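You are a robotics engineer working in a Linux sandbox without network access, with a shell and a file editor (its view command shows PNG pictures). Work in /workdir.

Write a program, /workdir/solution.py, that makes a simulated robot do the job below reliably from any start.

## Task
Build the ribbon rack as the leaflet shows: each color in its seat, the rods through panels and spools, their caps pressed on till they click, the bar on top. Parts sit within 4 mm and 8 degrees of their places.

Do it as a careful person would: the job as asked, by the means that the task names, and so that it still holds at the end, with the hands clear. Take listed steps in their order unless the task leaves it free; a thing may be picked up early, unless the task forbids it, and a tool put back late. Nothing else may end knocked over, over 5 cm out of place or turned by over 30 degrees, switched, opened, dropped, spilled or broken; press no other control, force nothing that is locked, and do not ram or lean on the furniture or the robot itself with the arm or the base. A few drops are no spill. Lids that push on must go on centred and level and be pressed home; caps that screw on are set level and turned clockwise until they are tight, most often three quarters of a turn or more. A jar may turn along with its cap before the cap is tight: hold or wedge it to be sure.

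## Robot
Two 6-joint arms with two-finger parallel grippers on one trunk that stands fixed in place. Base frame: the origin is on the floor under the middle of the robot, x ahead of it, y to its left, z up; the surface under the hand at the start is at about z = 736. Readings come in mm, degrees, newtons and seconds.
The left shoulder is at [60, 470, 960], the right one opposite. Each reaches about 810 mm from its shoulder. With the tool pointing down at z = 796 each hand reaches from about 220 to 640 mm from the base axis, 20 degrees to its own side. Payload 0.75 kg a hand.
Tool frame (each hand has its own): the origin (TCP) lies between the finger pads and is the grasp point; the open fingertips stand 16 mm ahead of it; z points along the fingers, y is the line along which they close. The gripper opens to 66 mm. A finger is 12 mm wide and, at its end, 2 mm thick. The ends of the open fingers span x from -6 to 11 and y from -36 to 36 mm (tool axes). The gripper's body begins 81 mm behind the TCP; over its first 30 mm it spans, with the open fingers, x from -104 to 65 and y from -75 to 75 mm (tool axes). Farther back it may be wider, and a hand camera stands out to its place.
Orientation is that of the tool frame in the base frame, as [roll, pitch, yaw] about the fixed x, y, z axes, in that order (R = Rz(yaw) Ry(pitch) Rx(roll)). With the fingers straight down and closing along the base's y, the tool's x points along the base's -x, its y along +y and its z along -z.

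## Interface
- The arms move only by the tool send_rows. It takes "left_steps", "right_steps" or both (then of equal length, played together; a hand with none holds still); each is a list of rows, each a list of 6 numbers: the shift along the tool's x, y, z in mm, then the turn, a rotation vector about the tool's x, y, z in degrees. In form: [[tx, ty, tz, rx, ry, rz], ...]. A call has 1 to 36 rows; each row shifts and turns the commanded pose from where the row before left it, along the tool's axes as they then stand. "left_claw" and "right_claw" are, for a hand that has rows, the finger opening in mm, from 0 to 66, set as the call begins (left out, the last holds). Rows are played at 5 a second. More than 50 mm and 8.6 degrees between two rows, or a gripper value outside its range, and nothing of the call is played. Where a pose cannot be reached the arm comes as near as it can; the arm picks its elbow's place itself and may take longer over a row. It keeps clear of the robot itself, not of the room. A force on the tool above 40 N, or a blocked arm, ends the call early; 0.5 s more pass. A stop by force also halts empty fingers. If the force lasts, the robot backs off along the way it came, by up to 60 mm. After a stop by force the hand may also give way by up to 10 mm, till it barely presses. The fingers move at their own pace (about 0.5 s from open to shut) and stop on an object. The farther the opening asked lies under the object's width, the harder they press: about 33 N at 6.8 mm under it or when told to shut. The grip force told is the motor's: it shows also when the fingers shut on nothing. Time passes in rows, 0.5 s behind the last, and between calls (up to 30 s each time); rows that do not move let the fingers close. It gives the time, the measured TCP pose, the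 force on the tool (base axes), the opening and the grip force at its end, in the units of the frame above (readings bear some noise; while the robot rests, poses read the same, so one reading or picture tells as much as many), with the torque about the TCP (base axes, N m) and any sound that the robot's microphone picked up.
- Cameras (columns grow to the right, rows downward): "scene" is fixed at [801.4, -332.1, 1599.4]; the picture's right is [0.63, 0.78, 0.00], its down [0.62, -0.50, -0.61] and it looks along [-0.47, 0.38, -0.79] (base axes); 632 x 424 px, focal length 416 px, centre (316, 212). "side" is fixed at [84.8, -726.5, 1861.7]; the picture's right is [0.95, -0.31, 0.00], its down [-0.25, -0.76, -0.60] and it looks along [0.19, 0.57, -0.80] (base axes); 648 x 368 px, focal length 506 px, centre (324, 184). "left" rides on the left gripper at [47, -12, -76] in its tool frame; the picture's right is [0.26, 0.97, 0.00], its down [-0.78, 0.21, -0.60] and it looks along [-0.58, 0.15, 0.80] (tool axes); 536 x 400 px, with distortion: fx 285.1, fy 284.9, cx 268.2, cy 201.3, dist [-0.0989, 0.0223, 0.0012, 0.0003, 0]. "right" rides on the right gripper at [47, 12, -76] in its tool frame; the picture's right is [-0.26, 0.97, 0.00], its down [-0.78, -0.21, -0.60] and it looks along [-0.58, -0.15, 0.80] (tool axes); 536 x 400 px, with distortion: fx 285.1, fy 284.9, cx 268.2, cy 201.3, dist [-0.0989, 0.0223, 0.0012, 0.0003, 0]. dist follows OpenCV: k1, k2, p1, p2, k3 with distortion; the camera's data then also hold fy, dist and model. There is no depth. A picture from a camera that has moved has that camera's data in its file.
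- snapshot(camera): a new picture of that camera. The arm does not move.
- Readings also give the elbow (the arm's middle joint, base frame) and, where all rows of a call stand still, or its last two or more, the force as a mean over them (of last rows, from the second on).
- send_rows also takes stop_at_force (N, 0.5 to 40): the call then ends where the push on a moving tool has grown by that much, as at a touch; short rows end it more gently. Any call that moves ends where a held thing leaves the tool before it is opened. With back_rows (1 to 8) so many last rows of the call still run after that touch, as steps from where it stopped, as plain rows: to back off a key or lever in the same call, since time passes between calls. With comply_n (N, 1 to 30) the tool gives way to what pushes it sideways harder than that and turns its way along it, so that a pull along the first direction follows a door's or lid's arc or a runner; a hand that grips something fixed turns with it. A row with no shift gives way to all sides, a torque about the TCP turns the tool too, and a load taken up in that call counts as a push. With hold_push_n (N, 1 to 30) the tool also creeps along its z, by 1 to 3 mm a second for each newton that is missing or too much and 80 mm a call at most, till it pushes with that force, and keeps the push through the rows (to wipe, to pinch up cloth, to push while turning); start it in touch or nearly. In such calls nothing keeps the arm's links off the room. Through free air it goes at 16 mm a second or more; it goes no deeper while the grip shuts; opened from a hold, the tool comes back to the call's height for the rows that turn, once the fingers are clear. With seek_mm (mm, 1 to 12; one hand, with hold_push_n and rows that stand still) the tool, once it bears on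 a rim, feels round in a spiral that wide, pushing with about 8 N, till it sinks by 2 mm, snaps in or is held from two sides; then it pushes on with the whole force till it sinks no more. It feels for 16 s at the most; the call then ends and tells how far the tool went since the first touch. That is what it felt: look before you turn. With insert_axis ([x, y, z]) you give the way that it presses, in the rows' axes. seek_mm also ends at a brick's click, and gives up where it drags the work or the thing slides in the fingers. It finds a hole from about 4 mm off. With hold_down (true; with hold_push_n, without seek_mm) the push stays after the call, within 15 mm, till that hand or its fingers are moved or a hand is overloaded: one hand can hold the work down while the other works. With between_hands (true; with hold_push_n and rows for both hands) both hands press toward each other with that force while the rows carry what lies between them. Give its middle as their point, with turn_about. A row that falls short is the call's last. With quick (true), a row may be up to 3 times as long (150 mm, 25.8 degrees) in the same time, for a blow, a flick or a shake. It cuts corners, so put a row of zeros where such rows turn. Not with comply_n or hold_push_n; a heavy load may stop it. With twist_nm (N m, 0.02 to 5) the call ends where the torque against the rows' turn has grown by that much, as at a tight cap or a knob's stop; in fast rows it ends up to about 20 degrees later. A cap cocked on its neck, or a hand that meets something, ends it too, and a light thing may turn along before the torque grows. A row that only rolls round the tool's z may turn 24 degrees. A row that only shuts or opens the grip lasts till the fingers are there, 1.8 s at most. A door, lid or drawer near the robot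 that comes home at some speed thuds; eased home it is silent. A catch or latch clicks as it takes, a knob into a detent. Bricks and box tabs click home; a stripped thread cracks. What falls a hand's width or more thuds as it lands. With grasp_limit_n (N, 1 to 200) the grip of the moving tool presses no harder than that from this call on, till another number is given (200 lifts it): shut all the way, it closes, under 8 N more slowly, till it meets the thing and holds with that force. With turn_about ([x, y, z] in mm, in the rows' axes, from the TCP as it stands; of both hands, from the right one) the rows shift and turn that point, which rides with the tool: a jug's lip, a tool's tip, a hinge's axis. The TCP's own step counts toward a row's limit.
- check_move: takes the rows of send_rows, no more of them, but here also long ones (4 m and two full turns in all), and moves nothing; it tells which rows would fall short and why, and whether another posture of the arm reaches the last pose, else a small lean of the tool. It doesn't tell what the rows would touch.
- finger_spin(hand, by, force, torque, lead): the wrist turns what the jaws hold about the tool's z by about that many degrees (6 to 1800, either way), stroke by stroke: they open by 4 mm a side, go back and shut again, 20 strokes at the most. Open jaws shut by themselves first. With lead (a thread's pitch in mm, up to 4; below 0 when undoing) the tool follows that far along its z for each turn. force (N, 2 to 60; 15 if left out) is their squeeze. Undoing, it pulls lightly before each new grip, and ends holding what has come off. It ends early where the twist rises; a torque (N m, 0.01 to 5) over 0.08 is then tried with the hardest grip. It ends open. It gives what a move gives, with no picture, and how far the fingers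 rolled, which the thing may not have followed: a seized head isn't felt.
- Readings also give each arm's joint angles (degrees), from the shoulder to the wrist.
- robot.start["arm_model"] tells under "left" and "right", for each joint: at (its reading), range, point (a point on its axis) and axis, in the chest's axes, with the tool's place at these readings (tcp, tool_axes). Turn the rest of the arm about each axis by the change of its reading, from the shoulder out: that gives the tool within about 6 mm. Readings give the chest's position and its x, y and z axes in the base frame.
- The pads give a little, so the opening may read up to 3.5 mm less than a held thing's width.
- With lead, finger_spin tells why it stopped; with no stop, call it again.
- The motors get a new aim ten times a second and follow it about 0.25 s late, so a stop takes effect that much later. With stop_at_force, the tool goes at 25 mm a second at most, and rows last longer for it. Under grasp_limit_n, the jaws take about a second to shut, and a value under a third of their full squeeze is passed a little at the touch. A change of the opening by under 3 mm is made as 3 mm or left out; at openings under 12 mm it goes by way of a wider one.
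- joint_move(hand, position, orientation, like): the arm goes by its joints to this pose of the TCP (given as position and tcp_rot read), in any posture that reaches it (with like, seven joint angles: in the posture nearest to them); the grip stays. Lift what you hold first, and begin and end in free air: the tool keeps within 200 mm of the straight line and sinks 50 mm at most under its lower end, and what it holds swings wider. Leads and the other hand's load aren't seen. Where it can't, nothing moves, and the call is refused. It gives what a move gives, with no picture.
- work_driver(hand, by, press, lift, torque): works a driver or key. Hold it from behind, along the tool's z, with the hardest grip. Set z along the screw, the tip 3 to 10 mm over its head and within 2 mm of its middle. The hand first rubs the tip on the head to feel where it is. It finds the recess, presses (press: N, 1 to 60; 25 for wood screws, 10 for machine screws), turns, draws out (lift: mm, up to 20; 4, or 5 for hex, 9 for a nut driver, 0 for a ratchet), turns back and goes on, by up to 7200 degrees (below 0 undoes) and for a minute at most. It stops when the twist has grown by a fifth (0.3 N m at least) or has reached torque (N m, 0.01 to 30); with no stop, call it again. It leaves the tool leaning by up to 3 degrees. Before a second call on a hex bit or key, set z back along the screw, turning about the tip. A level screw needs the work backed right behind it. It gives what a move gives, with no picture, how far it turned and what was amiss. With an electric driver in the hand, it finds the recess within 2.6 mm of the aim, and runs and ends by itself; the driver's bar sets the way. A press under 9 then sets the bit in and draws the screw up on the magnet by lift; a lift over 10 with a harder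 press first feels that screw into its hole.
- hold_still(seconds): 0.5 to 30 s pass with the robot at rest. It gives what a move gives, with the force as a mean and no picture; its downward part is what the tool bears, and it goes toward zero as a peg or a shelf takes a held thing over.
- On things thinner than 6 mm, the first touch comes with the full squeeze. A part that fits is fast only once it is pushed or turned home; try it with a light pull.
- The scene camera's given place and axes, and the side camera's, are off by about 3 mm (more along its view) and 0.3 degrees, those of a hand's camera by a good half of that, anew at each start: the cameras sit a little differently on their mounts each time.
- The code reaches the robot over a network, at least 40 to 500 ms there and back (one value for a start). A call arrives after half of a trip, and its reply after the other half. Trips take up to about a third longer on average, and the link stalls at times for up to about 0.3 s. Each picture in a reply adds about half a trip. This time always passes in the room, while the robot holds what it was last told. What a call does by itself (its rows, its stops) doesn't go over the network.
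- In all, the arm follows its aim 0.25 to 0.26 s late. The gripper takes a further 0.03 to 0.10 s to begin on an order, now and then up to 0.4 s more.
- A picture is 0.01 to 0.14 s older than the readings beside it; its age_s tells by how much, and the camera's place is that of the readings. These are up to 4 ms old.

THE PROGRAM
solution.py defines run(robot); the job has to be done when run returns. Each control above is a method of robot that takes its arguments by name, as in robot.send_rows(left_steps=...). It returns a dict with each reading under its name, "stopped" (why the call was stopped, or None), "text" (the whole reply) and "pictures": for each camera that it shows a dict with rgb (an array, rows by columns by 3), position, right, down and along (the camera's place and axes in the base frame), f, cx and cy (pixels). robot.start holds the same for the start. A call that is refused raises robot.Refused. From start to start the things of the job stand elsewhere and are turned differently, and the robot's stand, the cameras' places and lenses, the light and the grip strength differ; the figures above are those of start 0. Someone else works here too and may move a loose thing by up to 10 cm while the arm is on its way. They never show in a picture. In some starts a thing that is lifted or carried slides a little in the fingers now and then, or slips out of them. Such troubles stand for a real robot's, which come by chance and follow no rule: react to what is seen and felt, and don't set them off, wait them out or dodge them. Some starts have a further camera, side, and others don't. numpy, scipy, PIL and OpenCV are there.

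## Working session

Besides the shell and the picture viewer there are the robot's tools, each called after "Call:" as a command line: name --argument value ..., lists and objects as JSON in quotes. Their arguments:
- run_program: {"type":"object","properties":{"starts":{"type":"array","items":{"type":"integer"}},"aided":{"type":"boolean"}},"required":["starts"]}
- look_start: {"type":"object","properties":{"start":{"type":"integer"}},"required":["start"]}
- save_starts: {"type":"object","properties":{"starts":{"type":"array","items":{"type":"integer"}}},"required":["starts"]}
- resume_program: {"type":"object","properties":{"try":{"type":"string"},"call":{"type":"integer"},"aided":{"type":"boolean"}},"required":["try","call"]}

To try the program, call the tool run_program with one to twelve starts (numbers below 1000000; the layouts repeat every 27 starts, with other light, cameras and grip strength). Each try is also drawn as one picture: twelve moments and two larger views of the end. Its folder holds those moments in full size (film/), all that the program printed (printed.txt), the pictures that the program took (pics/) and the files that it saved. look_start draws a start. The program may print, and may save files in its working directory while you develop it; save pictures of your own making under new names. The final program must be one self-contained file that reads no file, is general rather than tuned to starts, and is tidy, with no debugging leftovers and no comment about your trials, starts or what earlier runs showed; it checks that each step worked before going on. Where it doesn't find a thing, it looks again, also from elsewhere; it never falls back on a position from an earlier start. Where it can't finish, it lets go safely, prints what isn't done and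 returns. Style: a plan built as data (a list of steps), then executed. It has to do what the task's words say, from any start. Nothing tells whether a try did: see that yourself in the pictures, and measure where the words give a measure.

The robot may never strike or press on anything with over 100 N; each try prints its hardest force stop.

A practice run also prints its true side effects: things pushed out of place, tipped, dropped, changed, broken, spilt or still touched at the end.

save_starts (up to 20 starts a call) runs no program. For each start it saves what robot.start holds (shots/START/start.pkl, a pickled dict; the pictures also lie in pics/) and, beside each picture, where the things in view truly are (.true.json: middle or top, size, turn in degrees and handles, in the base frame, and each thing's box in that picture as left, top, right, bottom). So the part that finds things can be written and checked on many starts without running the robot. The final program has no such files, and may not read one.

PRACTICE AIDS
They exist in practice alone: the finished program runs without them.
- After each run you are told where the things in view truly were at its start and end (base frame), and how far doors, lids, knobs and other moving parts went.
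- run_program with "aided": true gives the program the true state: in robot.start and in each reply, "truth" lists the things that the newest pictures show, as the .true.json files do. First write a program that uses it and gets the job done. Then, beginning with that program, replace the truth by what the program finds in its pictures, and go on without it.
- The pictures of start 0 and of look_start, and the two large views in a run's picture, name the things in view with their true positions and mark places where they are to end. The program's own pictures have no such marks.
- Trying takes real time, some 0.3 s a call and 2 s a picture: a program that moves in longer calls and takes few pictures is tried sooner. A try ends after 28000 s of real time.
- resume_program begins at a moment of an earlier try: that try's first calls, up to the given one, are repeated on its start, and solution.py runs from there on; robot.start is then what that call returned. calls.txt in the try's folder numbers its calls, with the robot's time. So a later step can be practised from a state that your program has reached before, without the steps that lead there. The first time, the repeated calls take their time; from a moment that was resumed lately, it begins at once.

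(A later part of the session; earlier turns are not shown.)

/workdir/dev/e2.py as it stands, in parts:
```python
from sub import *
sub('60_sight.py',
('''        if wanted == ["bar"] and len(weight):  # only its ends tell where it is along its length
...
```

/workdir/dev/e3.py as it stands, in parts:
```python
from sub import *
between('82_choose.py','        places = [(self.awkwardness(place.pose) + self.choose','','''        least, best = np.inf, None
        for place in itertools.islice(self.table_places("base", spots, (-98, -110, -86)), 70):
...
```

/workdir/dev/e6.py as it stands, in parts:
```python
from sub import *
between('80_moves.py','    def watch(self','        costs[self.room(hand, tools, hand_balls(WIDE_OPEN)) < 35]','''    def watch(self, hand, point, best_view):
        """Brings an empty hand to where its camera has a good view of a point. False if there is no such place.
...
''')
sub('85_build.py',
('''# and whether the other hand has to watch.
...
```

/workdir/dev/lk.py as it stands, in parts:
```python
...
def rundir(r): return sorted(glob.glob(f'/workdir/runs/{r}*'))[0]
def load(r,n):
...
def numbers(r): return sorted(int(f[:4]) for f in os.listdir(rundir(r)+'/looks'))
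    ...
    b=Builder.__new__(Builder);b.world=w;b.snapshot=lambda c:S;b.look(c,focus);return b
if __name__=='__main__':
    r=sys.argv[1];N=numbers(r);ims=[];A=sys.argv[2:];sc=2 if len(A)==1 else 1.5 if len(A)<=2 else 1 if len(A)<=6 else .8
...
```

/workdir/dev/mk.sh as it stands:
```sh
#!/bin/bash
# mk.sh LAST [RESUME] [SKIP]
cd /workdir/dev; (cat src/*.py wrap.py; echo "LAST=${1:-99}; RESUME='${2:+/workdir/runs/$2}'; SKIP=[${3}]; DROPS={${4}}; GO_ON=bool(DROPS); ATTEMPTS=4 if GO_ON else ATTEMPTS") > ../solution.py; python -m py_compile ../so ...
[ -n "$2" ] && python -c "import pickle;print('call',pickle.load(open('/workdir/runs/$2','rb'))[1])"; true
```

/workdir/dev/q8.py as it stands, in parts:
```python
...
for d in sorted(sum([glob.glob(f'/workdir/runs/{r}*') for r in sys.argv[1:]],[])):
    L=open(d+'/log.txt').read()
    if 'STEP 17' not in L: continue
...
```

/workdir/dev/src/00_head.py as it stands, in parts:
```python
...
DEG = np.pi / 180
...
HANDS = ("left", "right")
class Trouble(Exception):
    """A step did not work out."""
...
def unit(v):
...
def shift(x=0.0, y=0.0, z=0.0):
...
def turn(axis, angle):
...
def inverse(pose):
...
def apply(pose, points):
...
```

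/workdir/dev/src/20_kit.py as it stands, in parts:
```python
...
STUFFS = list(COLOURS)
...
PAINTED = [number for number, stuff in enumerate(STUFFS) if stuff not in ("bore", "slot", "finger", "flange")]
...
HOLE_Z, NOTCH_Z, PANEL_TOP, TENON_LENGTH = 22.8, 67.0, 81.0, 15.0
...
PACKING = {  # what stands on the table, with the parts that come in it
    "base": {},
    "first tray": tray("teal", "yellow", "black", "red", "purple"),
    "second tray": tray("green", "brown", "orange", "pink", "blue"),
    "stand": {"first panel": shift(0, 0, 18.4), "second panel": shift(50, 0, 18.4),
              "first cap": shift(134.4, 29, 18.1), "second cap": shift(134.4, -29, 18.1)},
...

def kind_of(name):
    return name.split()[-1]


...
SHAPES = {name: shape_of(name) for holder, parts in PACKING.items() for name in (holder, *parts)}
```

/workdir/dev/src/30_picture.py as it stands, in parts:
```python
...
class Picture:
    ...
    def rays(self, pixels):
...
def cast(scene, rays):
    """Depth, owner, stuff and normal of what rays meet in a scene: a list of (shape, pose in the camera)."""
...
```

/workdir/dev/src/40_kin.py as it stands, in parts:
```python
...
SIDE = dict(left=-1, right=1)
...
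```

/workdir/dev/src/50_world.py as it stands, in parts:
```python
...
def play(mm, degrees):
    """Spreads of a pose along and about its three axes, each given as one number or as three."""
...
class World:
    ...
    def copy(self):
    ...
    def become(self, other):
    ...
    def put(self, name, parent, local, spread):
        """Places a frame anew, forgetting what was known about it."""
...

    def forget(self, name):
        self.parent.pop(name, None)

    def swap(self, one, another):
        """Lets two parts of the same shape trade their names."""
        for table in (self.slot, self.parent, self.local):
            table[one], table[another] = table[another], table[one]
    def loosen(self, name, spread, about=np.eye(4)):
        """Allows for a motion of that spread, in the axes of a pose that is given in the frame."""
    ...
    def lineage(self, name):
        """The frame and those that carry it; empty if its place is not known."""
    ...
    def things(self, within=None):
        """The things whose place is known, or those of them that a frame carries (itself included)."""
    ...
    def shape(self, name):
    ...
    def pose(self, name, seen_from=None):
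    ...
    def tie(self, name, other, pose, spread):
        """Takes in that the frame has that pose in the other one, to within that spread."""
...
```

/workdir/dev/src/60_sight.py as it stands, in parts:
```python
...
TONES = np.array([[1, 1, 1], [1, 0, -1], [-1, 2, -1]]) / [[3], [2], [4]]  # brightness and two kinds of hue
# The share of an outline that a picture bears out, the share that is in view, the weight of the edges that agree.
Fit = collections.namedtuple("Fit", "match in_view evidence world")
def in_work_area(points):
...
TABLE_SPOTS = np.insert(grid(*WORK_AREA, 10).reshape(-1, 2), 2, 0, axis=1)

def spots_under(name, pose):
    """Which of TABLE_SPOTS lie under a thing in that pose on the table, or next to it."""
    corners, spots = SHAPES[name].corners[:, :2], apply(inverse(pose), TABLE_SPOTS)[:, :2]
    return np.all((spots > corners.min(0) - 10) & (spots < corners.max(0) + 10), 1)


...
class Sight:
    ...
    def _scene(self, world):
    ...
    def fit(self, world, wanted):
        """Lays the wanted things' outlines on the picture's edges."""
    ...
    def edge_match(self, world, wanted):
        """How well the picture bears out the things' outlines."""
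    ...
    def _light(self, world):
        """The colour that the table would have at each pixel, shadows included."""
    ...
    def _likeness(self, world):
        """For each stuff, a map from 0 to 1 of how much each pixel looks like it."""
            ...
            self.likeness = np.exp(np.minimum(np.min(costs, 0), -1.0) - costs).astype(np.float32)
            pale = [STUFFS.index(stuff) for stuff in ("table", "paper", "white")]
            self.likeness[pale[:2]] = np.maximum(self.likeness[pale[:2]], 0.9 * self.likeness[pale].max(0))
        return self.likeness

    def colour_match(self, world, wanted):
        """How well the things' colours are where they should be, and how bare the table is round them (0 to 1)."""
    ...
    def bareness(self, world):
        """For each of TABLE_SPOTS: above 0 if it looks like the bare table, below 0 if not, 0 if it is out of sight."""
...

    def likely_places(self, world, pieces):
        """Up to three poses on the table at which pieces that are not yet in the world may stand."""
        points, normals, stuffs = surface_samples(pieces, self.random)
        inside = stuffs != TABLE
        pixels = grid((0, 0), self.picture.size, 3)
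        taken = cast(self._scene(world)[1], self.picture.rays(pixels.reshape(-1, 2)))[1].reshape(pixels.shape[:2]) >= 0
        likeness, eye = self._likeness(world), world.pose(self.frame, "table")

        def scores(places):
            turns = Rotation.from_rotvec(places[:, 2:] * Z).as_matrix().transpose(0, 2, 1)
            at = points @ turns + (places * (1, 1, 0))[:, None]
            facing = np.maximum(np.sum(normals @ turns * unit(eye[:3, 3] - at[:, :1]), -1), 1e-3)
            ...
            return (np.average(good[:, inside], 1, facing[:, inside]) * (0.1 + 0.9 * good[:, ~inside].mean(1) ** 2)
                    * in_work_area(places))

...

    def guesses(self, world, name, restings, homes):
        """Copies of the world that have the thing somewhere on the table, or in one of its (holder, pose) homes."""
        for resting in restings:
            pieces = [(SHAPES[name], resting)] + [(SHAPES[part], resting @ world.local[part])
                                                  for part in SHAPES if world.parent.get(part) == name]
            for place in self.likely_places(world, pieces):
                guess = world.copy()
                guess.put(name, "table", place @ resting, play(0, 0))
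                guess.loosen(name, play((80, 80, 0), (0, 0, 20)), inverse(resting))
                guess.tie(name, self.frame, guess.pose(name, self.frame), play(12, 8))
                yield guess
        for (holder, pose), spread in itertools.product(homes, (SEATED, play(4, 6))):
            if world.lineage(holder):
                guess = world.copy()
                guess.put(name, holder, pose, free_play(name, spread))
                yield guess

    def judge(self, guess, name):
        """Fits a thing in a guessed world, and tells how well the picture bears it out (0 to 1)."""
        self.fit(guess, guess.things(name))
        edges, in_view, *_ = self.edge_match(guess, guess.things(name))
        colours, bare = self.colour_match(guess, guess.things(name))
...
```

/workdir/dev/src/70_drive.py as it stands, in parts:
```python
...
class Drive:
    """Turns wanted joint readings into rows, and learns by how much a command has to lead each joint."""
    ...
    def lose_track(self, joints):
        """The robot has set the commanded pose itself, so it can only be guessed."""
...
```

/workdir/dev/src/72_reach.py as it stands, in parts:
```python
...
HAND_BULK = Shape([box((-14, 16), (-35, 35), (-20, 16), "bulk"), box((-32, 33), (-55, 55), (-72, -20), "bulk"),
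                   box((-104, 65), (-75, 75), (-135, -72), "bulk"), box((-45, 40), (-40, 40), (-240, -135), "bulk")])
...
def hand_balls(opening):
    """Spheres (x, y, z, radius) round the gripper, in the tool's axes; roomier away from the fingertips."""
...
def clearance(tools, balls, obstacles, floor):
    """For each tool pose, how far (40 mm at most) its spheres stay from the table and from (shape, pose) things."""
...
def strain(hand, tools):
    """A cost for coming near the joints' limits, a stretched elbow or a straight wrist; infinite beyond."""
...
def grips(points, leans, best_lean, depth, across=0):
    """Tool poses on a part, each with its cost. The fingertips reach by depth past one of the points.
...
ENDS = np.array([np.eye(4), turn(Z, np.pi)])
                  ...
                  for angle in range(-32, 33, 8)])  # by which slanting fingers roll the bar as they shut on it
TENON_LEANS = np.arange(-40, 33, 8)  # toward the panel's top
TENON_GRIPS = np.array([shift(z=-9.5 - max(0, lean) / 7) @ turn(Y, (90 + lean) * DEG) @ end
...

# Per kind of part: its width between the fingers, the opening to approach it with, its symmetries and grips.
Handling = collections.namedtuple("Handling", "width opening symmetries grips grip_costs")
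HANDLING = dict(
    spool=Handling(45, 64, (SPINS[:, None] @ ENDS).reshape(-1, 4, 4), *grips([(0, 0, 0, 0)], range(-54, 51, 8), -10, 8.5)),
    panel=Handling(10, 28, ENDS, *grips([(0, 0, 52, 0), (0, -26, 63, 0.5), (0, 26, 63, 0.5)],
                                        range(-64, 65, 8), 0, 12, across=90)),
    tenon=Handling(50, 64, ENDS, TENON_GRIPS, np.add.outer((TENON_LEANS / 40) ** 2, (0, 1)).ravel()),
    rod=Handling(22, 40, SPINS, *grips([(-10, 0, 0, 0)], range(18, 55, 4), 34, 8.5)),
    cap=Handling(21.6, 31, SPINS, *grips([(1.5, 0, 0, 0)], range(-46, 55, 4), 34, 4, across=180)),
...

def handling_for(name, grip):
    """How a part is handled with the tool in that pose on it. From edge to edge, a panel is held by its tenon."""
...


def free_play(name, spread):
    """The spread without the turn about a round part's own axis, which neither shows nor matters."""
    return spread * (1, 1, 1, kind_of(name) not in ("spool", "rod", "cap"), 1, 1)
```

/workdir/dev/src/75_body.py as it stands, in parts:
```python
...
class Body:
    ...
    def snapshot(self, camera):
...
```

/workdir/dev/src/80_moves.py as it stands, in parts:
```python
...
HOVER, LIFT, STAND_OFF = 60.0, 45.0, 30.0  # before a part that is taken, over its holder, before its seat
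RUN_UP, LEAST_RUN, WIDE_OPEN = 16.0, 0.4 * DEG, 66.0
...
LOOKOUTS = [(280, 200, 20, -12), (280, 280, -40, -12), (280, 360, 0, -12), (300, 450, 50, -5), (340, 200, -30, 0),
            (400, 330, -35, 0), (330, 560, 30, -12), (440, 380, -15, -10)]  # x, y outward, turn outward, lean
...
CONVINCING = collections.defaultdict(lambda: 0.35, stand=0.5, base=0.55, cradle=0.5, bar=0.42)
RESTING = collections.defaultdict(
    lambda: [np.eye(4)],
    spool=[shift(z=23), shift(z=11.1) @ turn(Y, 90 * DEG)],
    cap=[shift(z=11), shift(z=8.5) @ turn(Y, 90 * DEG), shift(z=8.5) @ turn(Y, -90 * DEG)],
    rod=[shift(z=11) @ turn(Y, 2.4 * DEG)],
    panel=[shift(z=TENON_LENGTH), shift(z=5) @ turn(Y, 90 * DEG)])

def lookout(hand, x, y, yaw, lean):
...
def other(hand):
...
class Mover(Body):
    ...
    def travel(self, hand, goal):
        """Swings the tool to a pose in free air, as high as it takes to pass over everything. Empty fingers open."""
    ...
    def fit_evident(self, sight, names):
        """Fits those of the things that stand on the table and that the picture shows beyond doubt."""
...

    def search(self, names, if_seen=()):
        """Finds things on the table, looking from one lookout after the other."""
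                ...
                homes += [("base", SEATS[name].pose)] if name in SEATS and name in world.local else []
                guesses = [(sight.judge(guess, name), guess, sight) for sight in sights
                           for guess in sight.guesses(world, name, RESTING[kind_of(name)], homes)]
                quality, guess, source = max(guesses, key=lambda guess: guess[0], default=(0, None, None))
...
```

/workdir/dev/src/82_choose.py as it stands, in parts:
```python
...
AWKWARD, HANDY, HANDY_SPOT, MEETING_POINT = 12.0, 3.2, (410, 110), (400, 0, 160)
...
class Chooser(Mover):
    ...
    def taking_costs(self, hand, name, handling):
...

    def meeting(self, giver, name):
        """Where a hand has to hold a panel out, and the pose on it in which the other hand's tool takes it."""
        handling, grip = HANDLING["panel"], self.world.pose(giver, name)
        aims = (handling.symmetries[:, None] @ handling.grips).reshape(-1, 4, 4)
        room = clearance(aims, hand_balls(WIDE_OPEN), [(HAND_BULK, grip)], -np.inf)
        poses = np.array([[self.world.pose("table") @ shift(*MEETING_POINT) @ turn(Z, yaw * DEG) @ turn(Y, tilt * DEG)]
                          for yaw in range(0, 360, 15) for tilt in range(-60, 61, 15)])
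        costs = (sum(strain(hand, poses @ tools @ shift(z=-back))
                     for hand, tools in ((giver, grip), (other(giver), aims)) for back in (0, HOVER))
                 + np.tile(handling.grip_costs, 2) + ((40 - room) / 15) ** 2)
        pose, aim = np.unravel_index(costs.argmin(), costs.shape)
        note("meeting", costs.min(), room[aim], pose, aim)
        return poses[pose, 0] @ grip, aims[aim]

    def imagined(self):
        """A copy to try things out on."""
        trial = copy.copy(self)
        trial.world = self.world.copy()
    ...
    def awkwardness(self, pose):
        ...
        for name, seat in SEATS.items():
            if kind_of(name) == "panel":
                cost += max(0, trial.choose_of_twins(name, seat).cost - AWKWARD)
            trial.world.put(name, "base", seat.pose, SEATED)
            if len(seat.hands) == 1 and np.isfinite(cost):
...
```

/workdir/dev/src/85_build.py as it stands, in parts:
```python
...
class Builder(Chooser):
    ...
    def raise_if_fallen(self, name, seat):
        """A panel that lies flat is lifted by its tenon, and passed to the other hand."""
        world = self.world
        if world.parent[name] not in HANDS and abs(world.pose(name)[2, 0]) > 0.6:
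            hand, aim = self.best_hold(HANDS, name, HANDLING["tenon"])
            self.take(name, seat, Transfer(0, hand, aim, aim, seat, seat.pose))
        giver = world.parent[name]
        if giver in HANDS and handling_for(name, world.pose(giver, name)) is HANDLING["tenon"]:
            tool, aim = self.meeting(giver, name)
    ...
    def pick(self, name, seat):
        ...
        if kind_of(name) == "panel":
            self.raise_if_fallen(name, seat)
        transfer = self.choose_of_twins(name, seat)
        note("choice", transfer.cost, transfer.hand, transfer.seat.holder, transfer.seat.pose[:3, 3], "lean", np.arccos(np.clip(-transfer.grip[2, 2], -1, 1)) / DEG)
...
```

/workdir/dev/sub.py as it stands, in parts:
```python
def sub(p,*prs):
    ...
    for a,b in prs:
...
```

View /workdir/v/a.png

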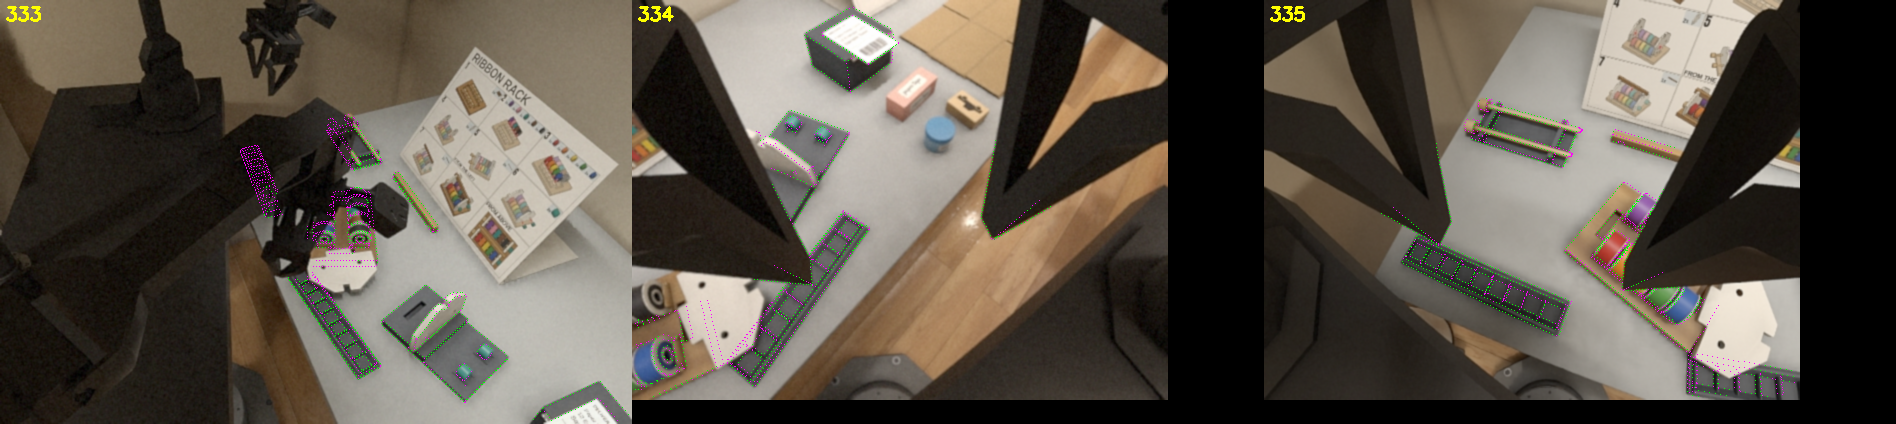

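```bash
cd /workdir/dev; export OMP_NUM_THREADS=1 OPENBLAS_NUM_THREADS=1; cat > e7.py <<'E'
from sub import *
between('72_reach.py','TENON_LEANS = ','\n# Per kind of part: its width','')
between('72_reach.py','    tenon=Handling','    rod=Handling','')
between('72_reach.py','def handling_for(','def free_play(','''def side_grips(facing, points, depth):
    """Like grips, from the side that faces up when a part has fallen over. The points depend on the lean."""
    choices = [(point, lean, flip) for lean in range(-32, 33, 8) for point in points(lean) for flip in (0, 1)]
    return (np.array([shift(*point) @ facing @ turn(Y, np.pi - lean * DEG) @ ENDS[flip]
                      @ shift(-4, 0, depth - abs(lean) / 20 - 16) for point, lean, flip in choices]),
            np.array([(lean / 40) ** 2 + flip / 2 for _, lean, flip in choices]))


FALLEN_HANDLING = dict(
    panel=Handling(50, 64, ENDS, *side_grips(turn(Y, -90 * DEG), lambda lean: [(0, 0, min(0, lean) / 7 - 9.5)], 3.5)),
    bar=Handling(18, 36, ENDS, *side_grips(turn(X, 90 * DEG), lambda lean: [(-45, 0, 9), (45, 0, 9)], 4)))


def has_fallen(name, up):
    """Whether a part lies on one of the faces that it is held by, if that direction in it points up."""
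    return kind_of(name) in FALLEN_HANDLING and abs(HANDLING[kind_of(name)].grips[0, :3, 1] @ up) > 0.65


def handling_for(name, tool):
    """How a part is handled by a tool in that pose on it."""
    return (FALLEN_HANDLING if has_fallen(name, -tool[:3, 2]) else HANDLING)[kind_of(name)]


''')
between('82_choose.py','    def meeting(self','    def imagined(self','''    def meeting(self, giver, name):
        """The tool's pose in which a hand holds a part out, and the pose on the part in which the other takes it."""
        handling, grip = HANDLING[kind_of(name)], self.world.pose(giver, name)
        aims = (handling.symmetries[:, None] @ handling.grips).reshape(-1, 4, 4)
        room = clearance(aims, hand_balls(WIDE_OPEN), [(HAND_BULK, grip)], -np.inf)
        angles = np.array(list(itertools.product(range(0, 360, 30), (30, 45, 60), range(0, 360, 45)))) * DEG
        offers = np.array([self.world.pose("table") @ shift(*MEETING_POINT) @ turn(Z, yaw) @ turn(Y, np.pi - lean)
                           @ turn(Z, roll) for yaw, lean, roll in angles])[:, None]
        costs = np.tile(handling.grip_costs, len(handling.symmetries)) + ((40 - room) / 15) ** 2
        for hand, tools in ((giver, offers), (other(giver), offers @ inverse(grip) @ aims)):
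            from_own_side = tools[..., :3, 2] @ unit(SIDE[hand] * Y - Z)
            costs = costs + strain(hand, tools) + strain(hand, tools @ shift(z=-HOVER)) - 6 * from_own_side
        offer, aim = np.unravel_index(costs.argmin(), costs.shape)
        note("meeting", costs.min() + 12, room[aim], angles[offer] / DEG, aims[aim][:3, 2], aims[aim][:3, 3])
        return offers[offer, 0], aims[aim]

''')
sub('85_build.py',
('"""A panel that lies flat is lifted by its tenon, and passed to the other hand."""','"""A part that has fallen over is lifted as it lies, and passed to the other hand for its usual grip."""'),
('abs(world.pose(name)[2, 0]) > 0.6:','has_fallen(name, world.pose(name)[2, :3]):'),
('HANDLING["tenon"])','FALLEN_HANDLING[kind_of(name)])'),
('handling_for(name, world.pose(giver, name)) is HANDLING["tenon"]:','has_fallen(name, -world.pose(giver, name)[:3, 2]):'),
('''        if kind_of(name) == "panel":
            self.raise_if_fallen(name, seat)
''','''        self.raise_if_fallen(name, seat)
'''))
sub('80_moves.py',('''    panel=[shift(z=TENON_LENGTH), shift(z=5) @ turn(Y, 90 * DEG)])''','''    panel=[shift(z=TENON_LENGTH), shift(z=5) @ turn(Y, 90 * DEG)],
    bar=[np.eye(4), shift(z=6) @ turn(X, 90 * DEG)])'''),
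('sight.guesses(world, name, RESTING[kind_of(name)], homes)','sight.guesses(world, name, restings, homes)'),
('''                guesses = [(sight.judge''','''                restings = RESTING[kind_of(name)][:None if homes else 1]
                guesses = [(sight.judge'''))
between('60_sight.py','    def guesses(self','        for (holder, pose), spread in itertools','''    def guesses(self, world, name, restings, homes):
        """Copies of the world that have the thing somewhere on the table, or in one of its (holder, pose) homes.

        A part (a thing with a home) may also lie propped on what stands there.
        """
        eye = world.pose(self.frame, "table")[:3, 3]
        covered = np.any([spots_under(thing, world.pose(thing, "table")) for thing in world.things()], 0)
        for resting in restings:
            pieces = [(SHAPES[name], resting)] + [(SHAPES[part], resting @ world.local[part])
                                                  for part in SHAPES if world.parent.get(part) == name]
            for place in self.likely_places(world, pieces):
                propped = homes and KDTree(TABLE_SPOTS[covered]).query(apply(place @ resting, SHAPES[name].corners))[0].min() < 8
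                for height in PROP_HEIGHTS if propped else [0]:
                    guess = world.copy()
                    raised = shift(*(eye - place[:3, 3]) * height / eye[2])
                    guess.put(name, "table", raised @ place @ resting, play(0, 0))
                    guess.loosen(name, play((80, 80, 0), (0, 0, 20)) + (height > 0) * play(12 * Z, (40, 40, 0)),
                                 inverse(resting))
                    guess.tie(name, self.frame, guess.pose(name, self.frame), play(12, 8))
                    yield guess
''')
sub('60_sight.py',('''        taken = cast(self._scene(world)[1], self.picture.rays(pixels.reshape(-1, 2)))[1].reshape(pixels.shape[:2]) >= 0
        likeness, eye = self._likeness(world), world.pose(self.frame, "table")
''','''        likeness, eye = self._likeness(world), world.pose(self.frame, "table")
        _, owner, stuff, _ = cast(self._scene(world)[1], self.picture.rays(pixels.reshape(-1, 2)))
        as_expected = likeness[stuff, pixels[..., 1].ravel(), pixels[..., 0].ravel()] > 0.1
        taken = ((owner >= 0) & (as_expected | ~np.isin(stuff, PAINTED))).reshape(pixels.shape[:2])
'''),
('# The share of an outline that','PROP_HEIGHTS = (0, 10, 22, 40, 62)\n# The share of an outline that'))
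E
PYTHONPATH=. python e7.py; ./mk.sh 99; cat > t_fallen.py <<'E'
"""t_fallen.py run name call : guesses for a lost part in the search pictures that end at this call"""
from lk import *
import time
r,name,n=sys.argv[1],sys.argv[2],int(sys.argv[3]);N=[k for k in numbers(r) if n-4<k<=n];best=None
for k in N:
    c,S,w,tr=load(r,k);b=Builder.__new__(Builder);b.world=w;b.fit_evident(S,w.things());t=time.time()
    homes=[(h,p[name]) for h,p in PACKING.items() if name in p]+[('base',SEATS[name].pose)]
    G=sorted([(S.judge(g,name),g) for g in S.guesses(w,name,RESTING[kind_of(name)],homes)],key=lambda x:-x[0])
    print(c,len(G),'%.0fs'%(time.time()-t),' | '.join('%.2f e%.2f c%.2f %s up%s'%(q,S.edge_match(g,[name])[0],S.colour_match(g,[name])[0],apply(g.pose(name),SHAPES[name].corners.min(0)/2+SHAPES[name].corners.max(0)/2).round(),g.pose(name)[2,:3]) for q,g in G[:2]))
    if best is None or G[0][0]>best[0]: best=G[0]
print([(t['name'],t['centre']) for t in tr if all(x in t['name'] for x in name.replace('first ','').replace('second ','').split())])
b.world=best[1]
if has_fallen(name,b.world.pose(name)[2,:3]):
    for h in HANDS: print(h,b.taking_costs(h,name,FALLEN_HANDLING[kind_of(name)])[1].min(0))
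E
python t_fallen.py 031_start43 "first panel" 335 | sed 's/  */ /g'; python t_fallen.py 031_start43 "first panel" 341 | sed 's/  */ /g'
```

```text
side 10 2s 0.15 e0.26 c0.68 [760. -56. 791.] up[0. 0. 1.] | 0.12 e0.39 c0.32 [717. 257. 791.] up[0. 0. 1.]
scene 9 2s 0.27 e0.36 c0.78 [759. -66. 791.] up[0. 0. 1.] | 0.22 e0.30 c0.76 [759. -66. 791.] up[0. 0. 1.]
right 17 3s 0.12 e0.25 c0.49 [ 570. -446. 748.] up[-1. 0. 0.] | 0.11 e0.24 c0.49 [ 563. -440. 757.] up[-1. 0.03 0.01]
left 10 2s 0.08 e0.18 c0.41 [659. 278. 748.] up[-1. 0. 0.] | 0.05 e0.11 c0.42 [678. 263. 748.] up[-1. 0. 0.]
[('white end panel', [394.0, -24.0, 763.0]), ('white end panel', [537.0, -171.0, 794.0])]
side 10 2s 0.11 e0.21 c0.57 [344. 304. 791.] up[0. 0. 1.] | 0.09 e0.21 c0.54 [748. -10. 748.] up[-1. 0. 0.]
scene 9 2s 0.27 e0.35 c0.77 [756. -68. 791.] up[0. 0. 1.] | 0.24 e0.33 c0.74 [749. -74. 791.] up[0. 0. 1.]
right 22 3s 0.10 e0.25 c0.43 [662. 279. 748.] up[-1. 0. 0.] | 0.07 e0.17 c0.43 [664. 296. 748.] up[-1. 0. 0.]
left 10 2s 0.11 e0.25 c0.61 [731. 243. 791.] up[0. 0. 1.] | 0.03 e0.08 c0.42 [672. 270. 748.] up[-1. 0. 0.]
[('white end panel', [394.0, -24.0, 763.0]), ('white end panel', [537.0, -171.0, 794.0])]
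```

```bash
cd /workdir/dev; export OMP_NUM_THREADS=1 OPENBLAS_NUM_THREADS=1; python - <<'E'
from lk import *
for k,pts in ((333,[(345,275),(500,110)]),(334,[(90,310)]),(335,[(470,325),(350,90)])):
    c,S,w,tr=load('031_start43',k);L=S._likeness(w);rel=S.picture.rgb/S._light(w)
    for x,y in pts:
        l=L[:,y-3:y+4,x-3:x+4].mean((1,2));print(c,rel[y-3:y+4,x-3:x+4].mean((0,1)),{STUFFS[i]:round(float(l[i]),2) for i in np.argsort(-l)[:4]})
E
grep -H "DROP" ../runs/*/log.txt | sed 's/..\/runs\///; s/\/log.txt//; s/ \[ *[0-9].*//' | paste -sd' '
```

```text
scene [1.34 1.3  1.27] {'paper': 0.99, 'table': 0.97, 'flange': 0.26, 'white': 0.26}
scene [1.09 1.09 1.09] {'table': 1.0, 'paper': 0.9, 'flange': 0.15, 'white': 0.15}
right [0.83 0.57 0.35] {'oak': 1.0, 'pine': 0.74, 'brown': 0.52, 'slot': 0.48}
left [0.56 0.47 0.35] {'pine': 1.0, 'bore': 0.77, 'oak': 0.71, 'slot': 0.31}
left [0.44 0.42 0.4 ] {'coal': 1.0, 'white': 0.45, 'flange': 0.45, 'table': 0.4}
026_start14:[30] DROP purple spool 026_start14:[114] DROP pink spool 026_start14:[176] DROP teal spool 026_start14:[356] DROP brown spool 026_start14:[554] DROP first rod 026_start14:[604] DROP first cap 026_start14:[646] DROP bar 026_start15:[30] DROP purple spool 026_start15:[75] DROP pink spool 026_start15:[117] DROP teal spool 026_start15:[298] DROP brown spool 026_start15:[441] DROP first rod 026_start15:[569] DROP bar 026_start17:[31] DROP purple spool 026_start17:[73] DROP pink spool 026_start17:[154] DROP teal spool 026_start17:[335] DROP brown spool 026_start17:[618] DROP first rod 026_start17:[808] DROP first cap 026_start17:[851] DROP bar 026_start18:[30] DROP purple spool 026_start18:[80] DROP pink spool 026_start18:[124] DROP teal spool 026_start18:[304] DROP brown spool 026_start18:[580] DROP first rod 026_start18:[735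] DROP bar 026_start20:[30] DROP purple spool 026_start20:[72] DROP pink spool 026_start20:[115] DROP teal spool 026_start20:[295] DROP brown spool 026_start20:[457] DROP first rod 026_start25:[32] DROP purple spool 026_start25:[75] DROP pink spool 026_start25:[117] DROP teal spool 026_start25:[298] DROP brown spool 026_start25:[500] DROP first rod
```

```bash
cd /workdir/dev; export OMP_NUM_THREADS=1 OPENBLAS_NUM_THREADS=1; cat > e7.py <<'E'
from sub import *
sub('50_world.py',('''    def forget(self, name):
        self.parent.pop(name, None)
''','''    def forget(self, name):
        """Marks a thing as lost. Its local pose then tells where over the table it was last."""
        if name in self.parent:
            self.local[name] = self.pose(name, "table")
            del self.parent[name]
'''))
sub('60_sight.py',
('''            pale = [STUFFS.index(stuff) for stuff in ("table", "paper", "white")]
            self.likeness[pale[:2]] = np.maximum(self.likeness[pale[:2]], 0.9 * self.likeness[pale].max(0))
''','''            for stuff, alike in (("white", "paper"), ("table", "white"), ("paper", "table")):
                own = self.likeness[STUFFS.index(stuff)]
                np.maximum(own, 0.9 * self.likeness[STUFFS.index(alike)], out=own)
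'''),
('''    def likely_places(self, world, pieces):
        """Up to three poses on the table at which pieces that are not yet in the world may stand."""
''','''    def likely_places(self, world, pieces, odds):
        """Up to three poses on the table for pieces that are not yet in the world, given odds for TABLE_SPOTS."""
'''),
('''        as_expected = likeness[stuff, pixels[..., 1].ravel(), pixels[..., 0].ravel()] > 0.1
        taken = ((owner >= 0) & (as_expected | ~np.isin(stuff, PAINTED))).reshape(pixels.shape[:2])
''','''        as_expected = likeness[stuff, pixels[..., 1].ravel(), pixels[..., 0].ravel()] > 0.1
        taken = ((owner >= 0) & (as_expected | (owner < len(HANDS)))).reshape(pixels.shape[:2])
'''),
('''                    * in_work_area(places))''','''                    * in_work_area(places) * odds[SPOT_TREE.query(places * (1, 1, 0))[1]])'''),
('''

def spots_under(''','''SPOT_TREE = KDTree(TABLE_SPOTS)


def spots_under('''),
('def guesses(self, world, name, restings, homes):','def guesses(self, world, name, restings, homes, odds):'),
('self.likely_places(world, pieces):','self.likely_places(world, pieces, odds):'),
('''                propped = homes and KDTree(TABLE_SPOTS[covered]).query(apply(place @ resting, SHAPES[name].corners))[0].min() < 8
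''','''                propped = homes and np.any(covered & spots_under(name, place @ resting))
'''),
('''    corners, spots = SHAPES[name].corners[:, :2], apply(inverse(pose), TABLE_SPOTS)[:, :2]
    return np.all((spots > corners.min(0) - 10) & (spots < corners.max(0) + 10), 1)
''','''    sides = ConvexHull(apply(pose, SHAPES[name].corners)[:, :2]).equations
    return np.all(TABLE_SPOTS[:, :2] @ sides[:, :2].T + sides[:, 2] < 10, 1)
'''))
sub('80_moves.py',('''    def search(self''','''    def odds_for(self, name):
        """How likely a thing is at each of TABLE_SPOTS: a lost part is near where it was, and not on the clutter."""
        if name not in SEATS or name not in self.world.local:
            return np.ones(len(TABLE_SPOTS))
        away = np.linalg.norm((TABLE_SPOTS - self.world.local[name][:3, 3])[:, :2], axis=1)
        return np.clip(1.8 - away / 150, 0.6 * (kind_of(name) in ROUND), 1) * np.where(self.bareness < 0, 0.5, 1)

    def search(self'''),('restings, homes)]','restings, homes, self.odds_for(name))]'))
sub('72_reach.py',('kind_of(name) not in ("spool", "rod", "cap")','kind_of(name) not in ROUND'))
sub('20_kit.py',('''

def kind_of(''','''ROUND = ("spool", "rod", "cap")


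def kind_of('''))
E
PYTHONPATH=. python e7.py; grep -n "^from\|^import" src/00_head.py | paste -sd' '; ./mk.sh 99; sed -i "s/b=Builder.__new__(Builder);b.world=w;/b=Builder.__new__(Builder);vars(b).update(pickle.load(open(sorted(glob.glob(rundir(r)+'\/ck??.pkl'))[-1],'rb'))[4]);b.world=w;w.local[name]=last;/; s/RESTING\[kind_of(name)\],homes)/RESTING[kind_of(name)],homes,b.odds_for(name))/; s/^for k in N:/last=next(w.pose(name,'table') for w in (load(r,k)[2] for k in numbers(r)[::-1] if k<n) if w.lineage(name))\nfor k in N:/" t_fallen.py; python t_fallen.py 031_start43 "first panel" 335 | sed 's/  */ /g'
```

```text
7:import collections 8:import contextlib 9:import copy 10:import functools 11:import itertools 13:import cv2 14:import numpy as np 15:from scipy.spatial import KDTree 16:from scipy.spatial.transform import RotationTraceback (most recent call last):
  File "/workdir/dev/t_fallen.py", line 9, in <module>
    G=sorted([(S.judge(g,name),g) for g in S.guesses(w,name,RESTING[kind_of(name)],homes,b.odds_for(name))],key=lambda x:-x[0])
                                           ~~~~~~~~~^^^^^^^^^^^^^^^^^^^^^^^^^^^^^^^^^^^^^^^^^^^^^^^^^^^^^^
  File "/workdir/dev/src/60_sight.py", line 239, in guesses
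    covered = np.any([spots_under(thing, world.pose(thing, "table")) for thing in world.things()], 0)
                      ~~~~~~~~~~~^^^^^^^^^^^^^^^^^^^^^^^^^^^^^^^^^^^
  File "/workdir/dev/src/60_sight.py", line 25, in spots_under
    sides = ConvexHull(apply(pose, SHAPES[name].corners)[:, :2]).equations
            ^^^^^^^^^^
NameError: name 'ConvexHull' is not defined
```

```bash
cd /workdir/dev; export OMP_NUM_THREADS=1 OPENBLAS_NUM_THREADS=1; sed -i 's/^from scipy.spatial import KDTree/from scipy.spatial import ConvexHull, KDTree/' src/00_head.py; ./mk.sh 99; for n in 335 341; do python t_fallen.py 031_start43 "first panel" $n | sed 's/  */ /g'; done
```

```text
side 24 3s 0.57 e0.77 c0.87 [392. -20. 763.] up[-1. -0.01 -0.03] | 0.56 e0.69 c0.81 [434. -39. 814.] up[-1. -0.06 0.04]
scene 25 3s 0.11 e0.18 c0.72 [405. -63. 813.] up[-1. -0. 0.06] | 0.10 e0.16 c0.73 [414. -33. 775.] up[-1. 0.04 0.07]
right 29 4s 0.10 e0.30 c0.43 [367. -25. 760.] up[-1. -0.04 0.02] | 0.07 e0.21 c0.39 [356. -35. 790.] up[-1. 0.04 -0.01]
left 29 4s 0.22 e0.53 c0.70 [379. -17. 770.] up[-0.99 0.11 -0.03] | 0.19 e0.49 c0.70 [376. -9. 785.] up[-0.99 0.07 -0.07]
[('white end panel', [394.0, -24.0, 763.0]), ('white end panel', [537.0, -171.0, 794.0])]
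left [inf inf inf inf inf inf inf inf inf inf inf inf inf inf inf inf inf inf]
right [25.28 29.82 25.55 28.92 25.65 27.82 25.56 inf inf inf inf inf inf inf inf inf inf inf]
side 24 3s 0.21 e0.27 c0.83 [393. -26. 760.] up[-1. -0.07 0.01] | 0.21 e0.26 c0.81 [428. -40. 812.] up[-1. -0.03 0.01]
scene 22 3s 0.10 e0.38 c0.25 [ 508. -119. 798.] up[-0.07 -0.03 1. ] | 0.04 e0.12 c0.43 [483. -35. 791.] up[0. 0. 1.]
right 29 4s 0.08 e0.16 c0.51 [423. -82. 811.] up[-1. -0.01 0.01] | 0.08 e0.14 c0.61 [401. -66. 830.] up[-0.05 -0.01 1. ]
left 29 4s 0.12 e0.28 c0.49 [446. 25. 813.] up[-1. 0.08 -0.03] | 0.09 e0.19 c0.49 [437. 19. 806.] up[-0.99 -0.07 -0.09]
[('white end panel', [394.0, -24.0, 763.0]), ('white end panel', [537.0, -171.0, 794.0])]
left [inf inf inf inf inf inf inf inf inf inf inf inf inf inf inf inf inf inf]
right [inf inf inf inf inf inf inf inf inf inf inf inf inf inf inf inf inf inf]
```

```bash
cd /workdir/dev; export OMP_NUM_THREADS=1 OPENBLAS_NUM_THREADS=1; cat > e7.py <<'E'
from sub import *
between('60_sight.py','    def guesses(self','        for (holder, pose), spread in itertools','''    def supposing(self, world, name, pose, propped=False):
        """A copy of the world that has the thing in about that pose on the table, or propped up over it."""
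        guess = world.copy()
        guess.put(name, "table", pose, play(0, 0))
        guess.loosen(name, play((80, 80, 0), (0, 0, 20)) + propped * play(12 * Z, (12, 12, 0)),
                     inverse(pose) @ shift(*pose[:3, 3]))
        guess.tie(name, self.frame, guess.pose(name, self.frame), play(12, 8))
        return guess

    def guesses(self, world, name, restings, homes, odds):
        """Copies of the world that have the thing somewhere on the table, or in one of its (holder, pose) homes."""
        for resting in restings:
            pieces = [(SHAPES[name], resting)] + [(SHAPES[part], resting @ world.local[part])
                                                  for part in SHAPES if world.parent.get(part) == name]
            for place in self.likely_places(world, pieces, odds):
                yield self.supposing(world, name, place @ resting)
''')
sub('60_sight.py',('PROP_HEIGHTS = (0, 10, 22, 40, 62)\n',''))
E
PYTHONPATH=. python e7.py; ./mk.sh 99; cat > t_fallen.py <<'E'
"""t_fallen.py run name call... : hill climbing for a lost part in the search pictures that end at these calls"""
from lk import *
import time, multiprocessing as mp
def job(a):
    r,name,n=a;N=[k for k in numbers(r) if n-4<k<=n];t=time.time()
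    last=next(w.pose(name,'table') for w in (load(r,k)[2] for k in numbers(r)[::-1] if k<n) if w.lineage(name))
    L=[load(r,k) for k in N];sights=[l[1] for l in L];w,tr=L[-1][2:]
    b=Builder.__new__(Builder);vars(b).update(pickle.load(open(sorted(glob.glob(rundir(r)+'/ck??.pkl'))[-1],'rb'))[4]);b.world=w;w.local[name]=last
    for S in sights: b.fit_evident(S,w.things())
    mid=(SHAPES[name].corners.min(0)+SHAPES[name].corners.max(0))/2;rng=np.random.default_rng(0)
    def score(g):
        f=[(S.edge_match(g,[name]),S.colour_match(g,[name])[0]) for S in sights]
        return np.mean(sorted(e.match*c*min(1,1.5*e.in_view) for e,c in f)[-2:])
    P=[]
    for S in sights:
        for g in S.guesses(w,name,RESTING[kind_of(name)],[],b.odds_for(name)):
            S.fit(g,[name]);P.append((score(g),g))
    hist=[]
    for it in range(120):
        P.sort(key=lambda x:-x[0])
        if it%20==0: hist.append(P[0][0])
        pose=P[int(rng.exponential(3))%len(P)][1].pose(name,'table');S=sights[it%len(sights)];c=apply(pose,mid)
        eye=w.pose(sights[rng.integers(len(sights))].frame,'table')[:3,3]
        new=shift(*c+unit(eye-c)*max(rng.normal(0,15),5-c[2])+rng.normal(0,(6,6,0)))@turn(Z,rng.standard_cauchy()*20*DEG)@shift(*-c)@pose
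        g=S.supposing(w,name,new,True);S.fit(g,[name]);P.append((score(g),g))
    P.sort(key=lambda x:-x[0]);q,g=P[0]
    return '%d %.0fs %s %.2f %s up%s true %s'%(n,time.time()-t,np.array(hist),q,apply(g.pose(name),mid).round(),g.pose(name)[2,:3],[t['centre'] for t in tr if all(x in t['name'] for x in name.replace('first ','').replace('second ','').split())][:1])
if __name__=='__main__':
    print('\n'.join(mp.Pool(2).map(job,[(sys.argv[1],sys.argv[2],int(n)) for n in sys.argv[3:]])))
E
python t_fallen.py 031_start43 "first panel" 335 341 347 353 359 365 | sed 's/  */ /g'
```

```text
335 23s [0.14 0.43 0.56 0.63 0.68 0.68] 0.72 [394. -20. 766.] up[-1. -0.02 0.02] true [[394.0, -24.0, 763.0]]
341 22s [0.16 0.58 0.58 0.58 0.58 0.58] 0.58 [392. -21. 766.] up[-1. -0.01 -0.05] true [[394.0, -24.0, 763.0]]
347 18s [0.09 0.13 0.29 0.29 0.29 0.34] 0.34 [381. -16. 749.] up[-1. -0.02 -0.02] true [[394.0, -24.0, 763.0]]
353 14s [0.27 0.27 0.72 0.72 0.72 0.72] 0.72 [393. -19. 766.] up[-1. 0. 0.03] true [[394.0, -24.0, 763.0]]
359 22s [0.24 0.73 0.73 0.73 0.73 0.73] 0.73 [392. -22. 769.] up[-1. -0.03 0.04] true [[394.0, -24.0, 763.0]]
365 20s [0.18 0.31 0.31 0.35 0.35 0.35] 0.35 [393. -22. 766.] up[-1. 0.01 -0.04] true [[394.0, -24.0, 763.0]]
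```

```bash
cd /workdir/dev; export OMP_NUM_THREADS=1 OPENBLAS_NUM_THREADS=1; cat > e7.py <<'E'
from sub import *
between('80_moves.py','    def odds_for(self',None,'''    def rummage(self, sights, name, guesses):
        """Varies guesses at a part that may lie on other things. Gives the best, if two pictures bear it out."""
        shape, random = SHAPES[name], np.random.default_rng(0)
        others = [(SHAPES[thing], self.world.pose(thing, "table")) for thing in self.world.things()]

        def rated(guess):
            fits = [(sight.edge_match(guess, [name]), sight.colour_match(guess, [name])[0]) for sight in sights]
            qualities = sorted(edges.match * colours * min(1, 1.5 * edges.in_view) for edges, colours in fits)
            sunk = -clearance(guess.pose(name, "table")[None], np.insert(shape.corners, 3, 0, axis=1), others, 0)[0]
            return np.mean(qualities[-2:]) - 0.02 * max(0, sunk - 4) * (guess.parent[name] == "table"), guess

        pool = sorted(map(rated, guesses), key=lambda entry: -entry[0])
        for sight in sights * (120 // len(sights)):
            if pool[0][0] > 0.65:
                break
            pose = pool[int(random.exponential(3)) % len(pool)][1].pose(name, "table")
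            middle, eye = apply(pose, shape.corners.mean(0)), self.world.pose(random.choice(sights).frame, "table")
            moved = unit(eye[:3, 3] - middle) * max(random.normal(0, 15), 5 - middle[2]) + random.normal(0, (6, 6, 0))
            varied = shift(*middle + moved) @ turn(Z, random.standard_cauchy() * 20 * DEG) @ shift(*-middle) @ pose
            guess = sight.supposing(self.world, name, varied, propped=True)
            sight.fit(guess, [name])
            pool = sorted([*pool, rated(guess)], key=lambda entry: -entry[0])
        note("rummage", name, pool[0][0], len(pool), pool[0][1].pose(name)[:3, 3], pool[0][1].pose(name)[2, :3])
        return pool[0][1] if pool[0][0] > 0.5 else None

    def spot(self, sights, name, strictness):
        """Puts a thing into the world if the pictures show it."""
        world, odds = self.world, np.ones(len(TABLE_SPOTS))
        homes = [(holder, parts[name]) for holder, parts in PACKING.items() if name in parts]
        astray = name in SEATS and name in world.local
        if astray:  # likely near where it was, unless it rolls, and not on the clutter
            homes.append(("base", SEATS[name].pose))
            away = np.linalg.norm((TABLE_SPOTS - world.local[name][:3, 3])[:, :2], axis=1)
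            odds = np.clip(1.8 - away / 150, 0.6 if kind_of(name) in ROUND else 0.3, 1) / (1 + (self.bareness < 0))
        restings = RESTING[kind_of(name)][:None if astray else 1]
        guesses = [(sight.judge(guess, name), guess, sight) for sight in sights
                   for guess in sight.guesses(world, name, restings, homes, odds)]
        quality, found, source = max(guesses, key=lambda guess: guess[0], default=(0, None, None))
        note("search", name, strictness, np.round(sorted(g[0] for g in guesses)[::-1][:6], 2), source and source.frame)
        if guesses and quality < strictness * CONVINCING[kind_of(name)]:
            found, source = astray and self.rummage(sights, name, [guess for _, guess, _ in guesses]), None
        if found:
            world.become(found)
            self.bareness[spots_under(name, world.pose(name, "table")) & (name in PACKING)] = np.inf
            for sight in sights:
                if sight is not source:
                    self.fit_evident(sight, [name])

    def search(self, names, if_seen=()):
        """Finds things on the table, looking from one lookout after the other."""
        world = self.world
        for number, place in enumerate(LOOKOUTS):
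            for hand in HANDS:
                self.travel(hand, lookout(hand, *place))
            sights = [self.snapshot(camera) for camera in reversed(self.cameras)]
            for sight in sights:
                self.fit_evident(sight, world.things())
            for name in (*names, *if_seen):
                if not world.lineage(name):
                    self.spot(sights, name, min(1, 1.2 - number / 12))
            self.bareness += sum(sight.bareness(world) for sight in sights[-len(HANDS):])
            if all(world.lineage(name) for name in names) and (number >= 2 or not if_seen):
                return
        raise Trouble("cannot find the " + ", ".join(name for name in names if not world.lineage(name)))


''')
E
PYTHONPATH=. python e7.py; ./mk.sh 99; python - <<'E'
from lk import *
r='031_start43';c,S,w,tr=load(r,335);w.local['first panel']=load(r,321)[2].pose('first panel','table')
_,_,_,d,rest=pickle.load(open(rundir(r)+'/ck11.pkl','rb'))
for h in HANDS:
    D=Drive.__new__(Drive);vars(D).update(d[h]);D.lose_track(w.joints[h]);d[h]=vars(D)
pickle.dump((11,335,vars(w),d,rest),open(rundir(r)+'/ckx.pkl','wb'))
E
./mk.sh 11 031_start43/ckx.pkl
```

```text
call 335
```

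Call:
resume_program --try "031_start43" --call 335 --aided true

```text
start 43: the program ran to its end; ended at 809 s after 68 calls; force stops 0; side effects: none; picture: runs/040_start43/film.png
truly, at the start (base frame, mm): oak rack base middle [465.0, 114.0, 758.0], turned 13.0 degrees; red ribbon spool middle [267.0, 233.0, 771.0], turned -169.0 degrees; orange ribbon spool middle [357.0, -115.0, 771.0], turned -157.0 degrees; yellow ribbon spool middle [247.0, 335.0, 771.0], turned -169.0 degrees; green ribbon spool middle [316.0, -19.0, 771.0], turned -157.0 degrees; blue ribbon spool middle [397.0, -210.0, 771.0], turned -157.0 degrees; purple ribbon spool middle [277.0, 182.0, 771.0], turned -169.0 degrees; pink ribbon spool middle [377.0, -162.0, 771.0], turned -157.0 degrees; teal ribbon spool middle [237.0, 386.0, 771.0], turned -169.0 degrees; brown ribbon spool middle [336.0, -67.0, 771.0], turned -157.0 degrees; black ribbon spool middle [257.0, 284.0, 771.0], turned -169.0 degrees; white end panel middle [510.0, -129.0, 794.0], turned -58.0 degrees; white end panel middle [537.0, -171.0, 794.0], turned -58.0 degrees; wooden rod middle [471.0, 374.0, 762.0], turned -167.0 degrees; wooden rod middle [522.0, 386.0, 762.0], turned -167.0 degrees; oak tie bar middle [592.0, 156.0, 751.0], turned -78.0 degrees
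truly, at the end (base frame, mm): oak rack base middle [413.0, 102.0, 758.0], turned -98.0 degrees; red ribbon spool middle [386.0, 159.0, 783.0], turned -8.0 degrees; orange ribbon spool middle [382.0, 133.0, 784.0], turned 172.0 degrees; yellow ribbon spool middle [377.0, 108.0, 783.0], turned -8.0 degrees; green ribbon spool middle [375.0, 81.0, 783.0], turned -8.0 degrees; blue ribbon spool middle [370.0, 55.0, 783.0], turned -8.0 degrees; purple ribbon spool middle [456.0, 150.0, 783.0], turned 172.0 degrees; pink ribbon spool middle [453.0, 124.0, 783.0], turned -8.0 degrees; teal ribbon spool middle [450.0, 98.0, 783.0], turned -8.0 degrees; brown ribbon spool middle [446.0, 71.0, 784.0], turned 173.0 degrees; black ribbon spool middle [441.0, 46.0, 783.0], turned -8.0 degrees; white end panel middle [424.0, 177.0, 794.0], turned 82.0 degrees; white end panel middle [537.0, -171.0, 794.0], turned -58.0 degrees; wooden rod middle [471.0, 374.0, 762.0], turned -167.0 degrees; wooden rod middle [522.0, 386.0, 762.0], turned -167.0 degrees; oak tie bar middle [592.0, 156.0, 751.0], turned -78.0 degrees
```

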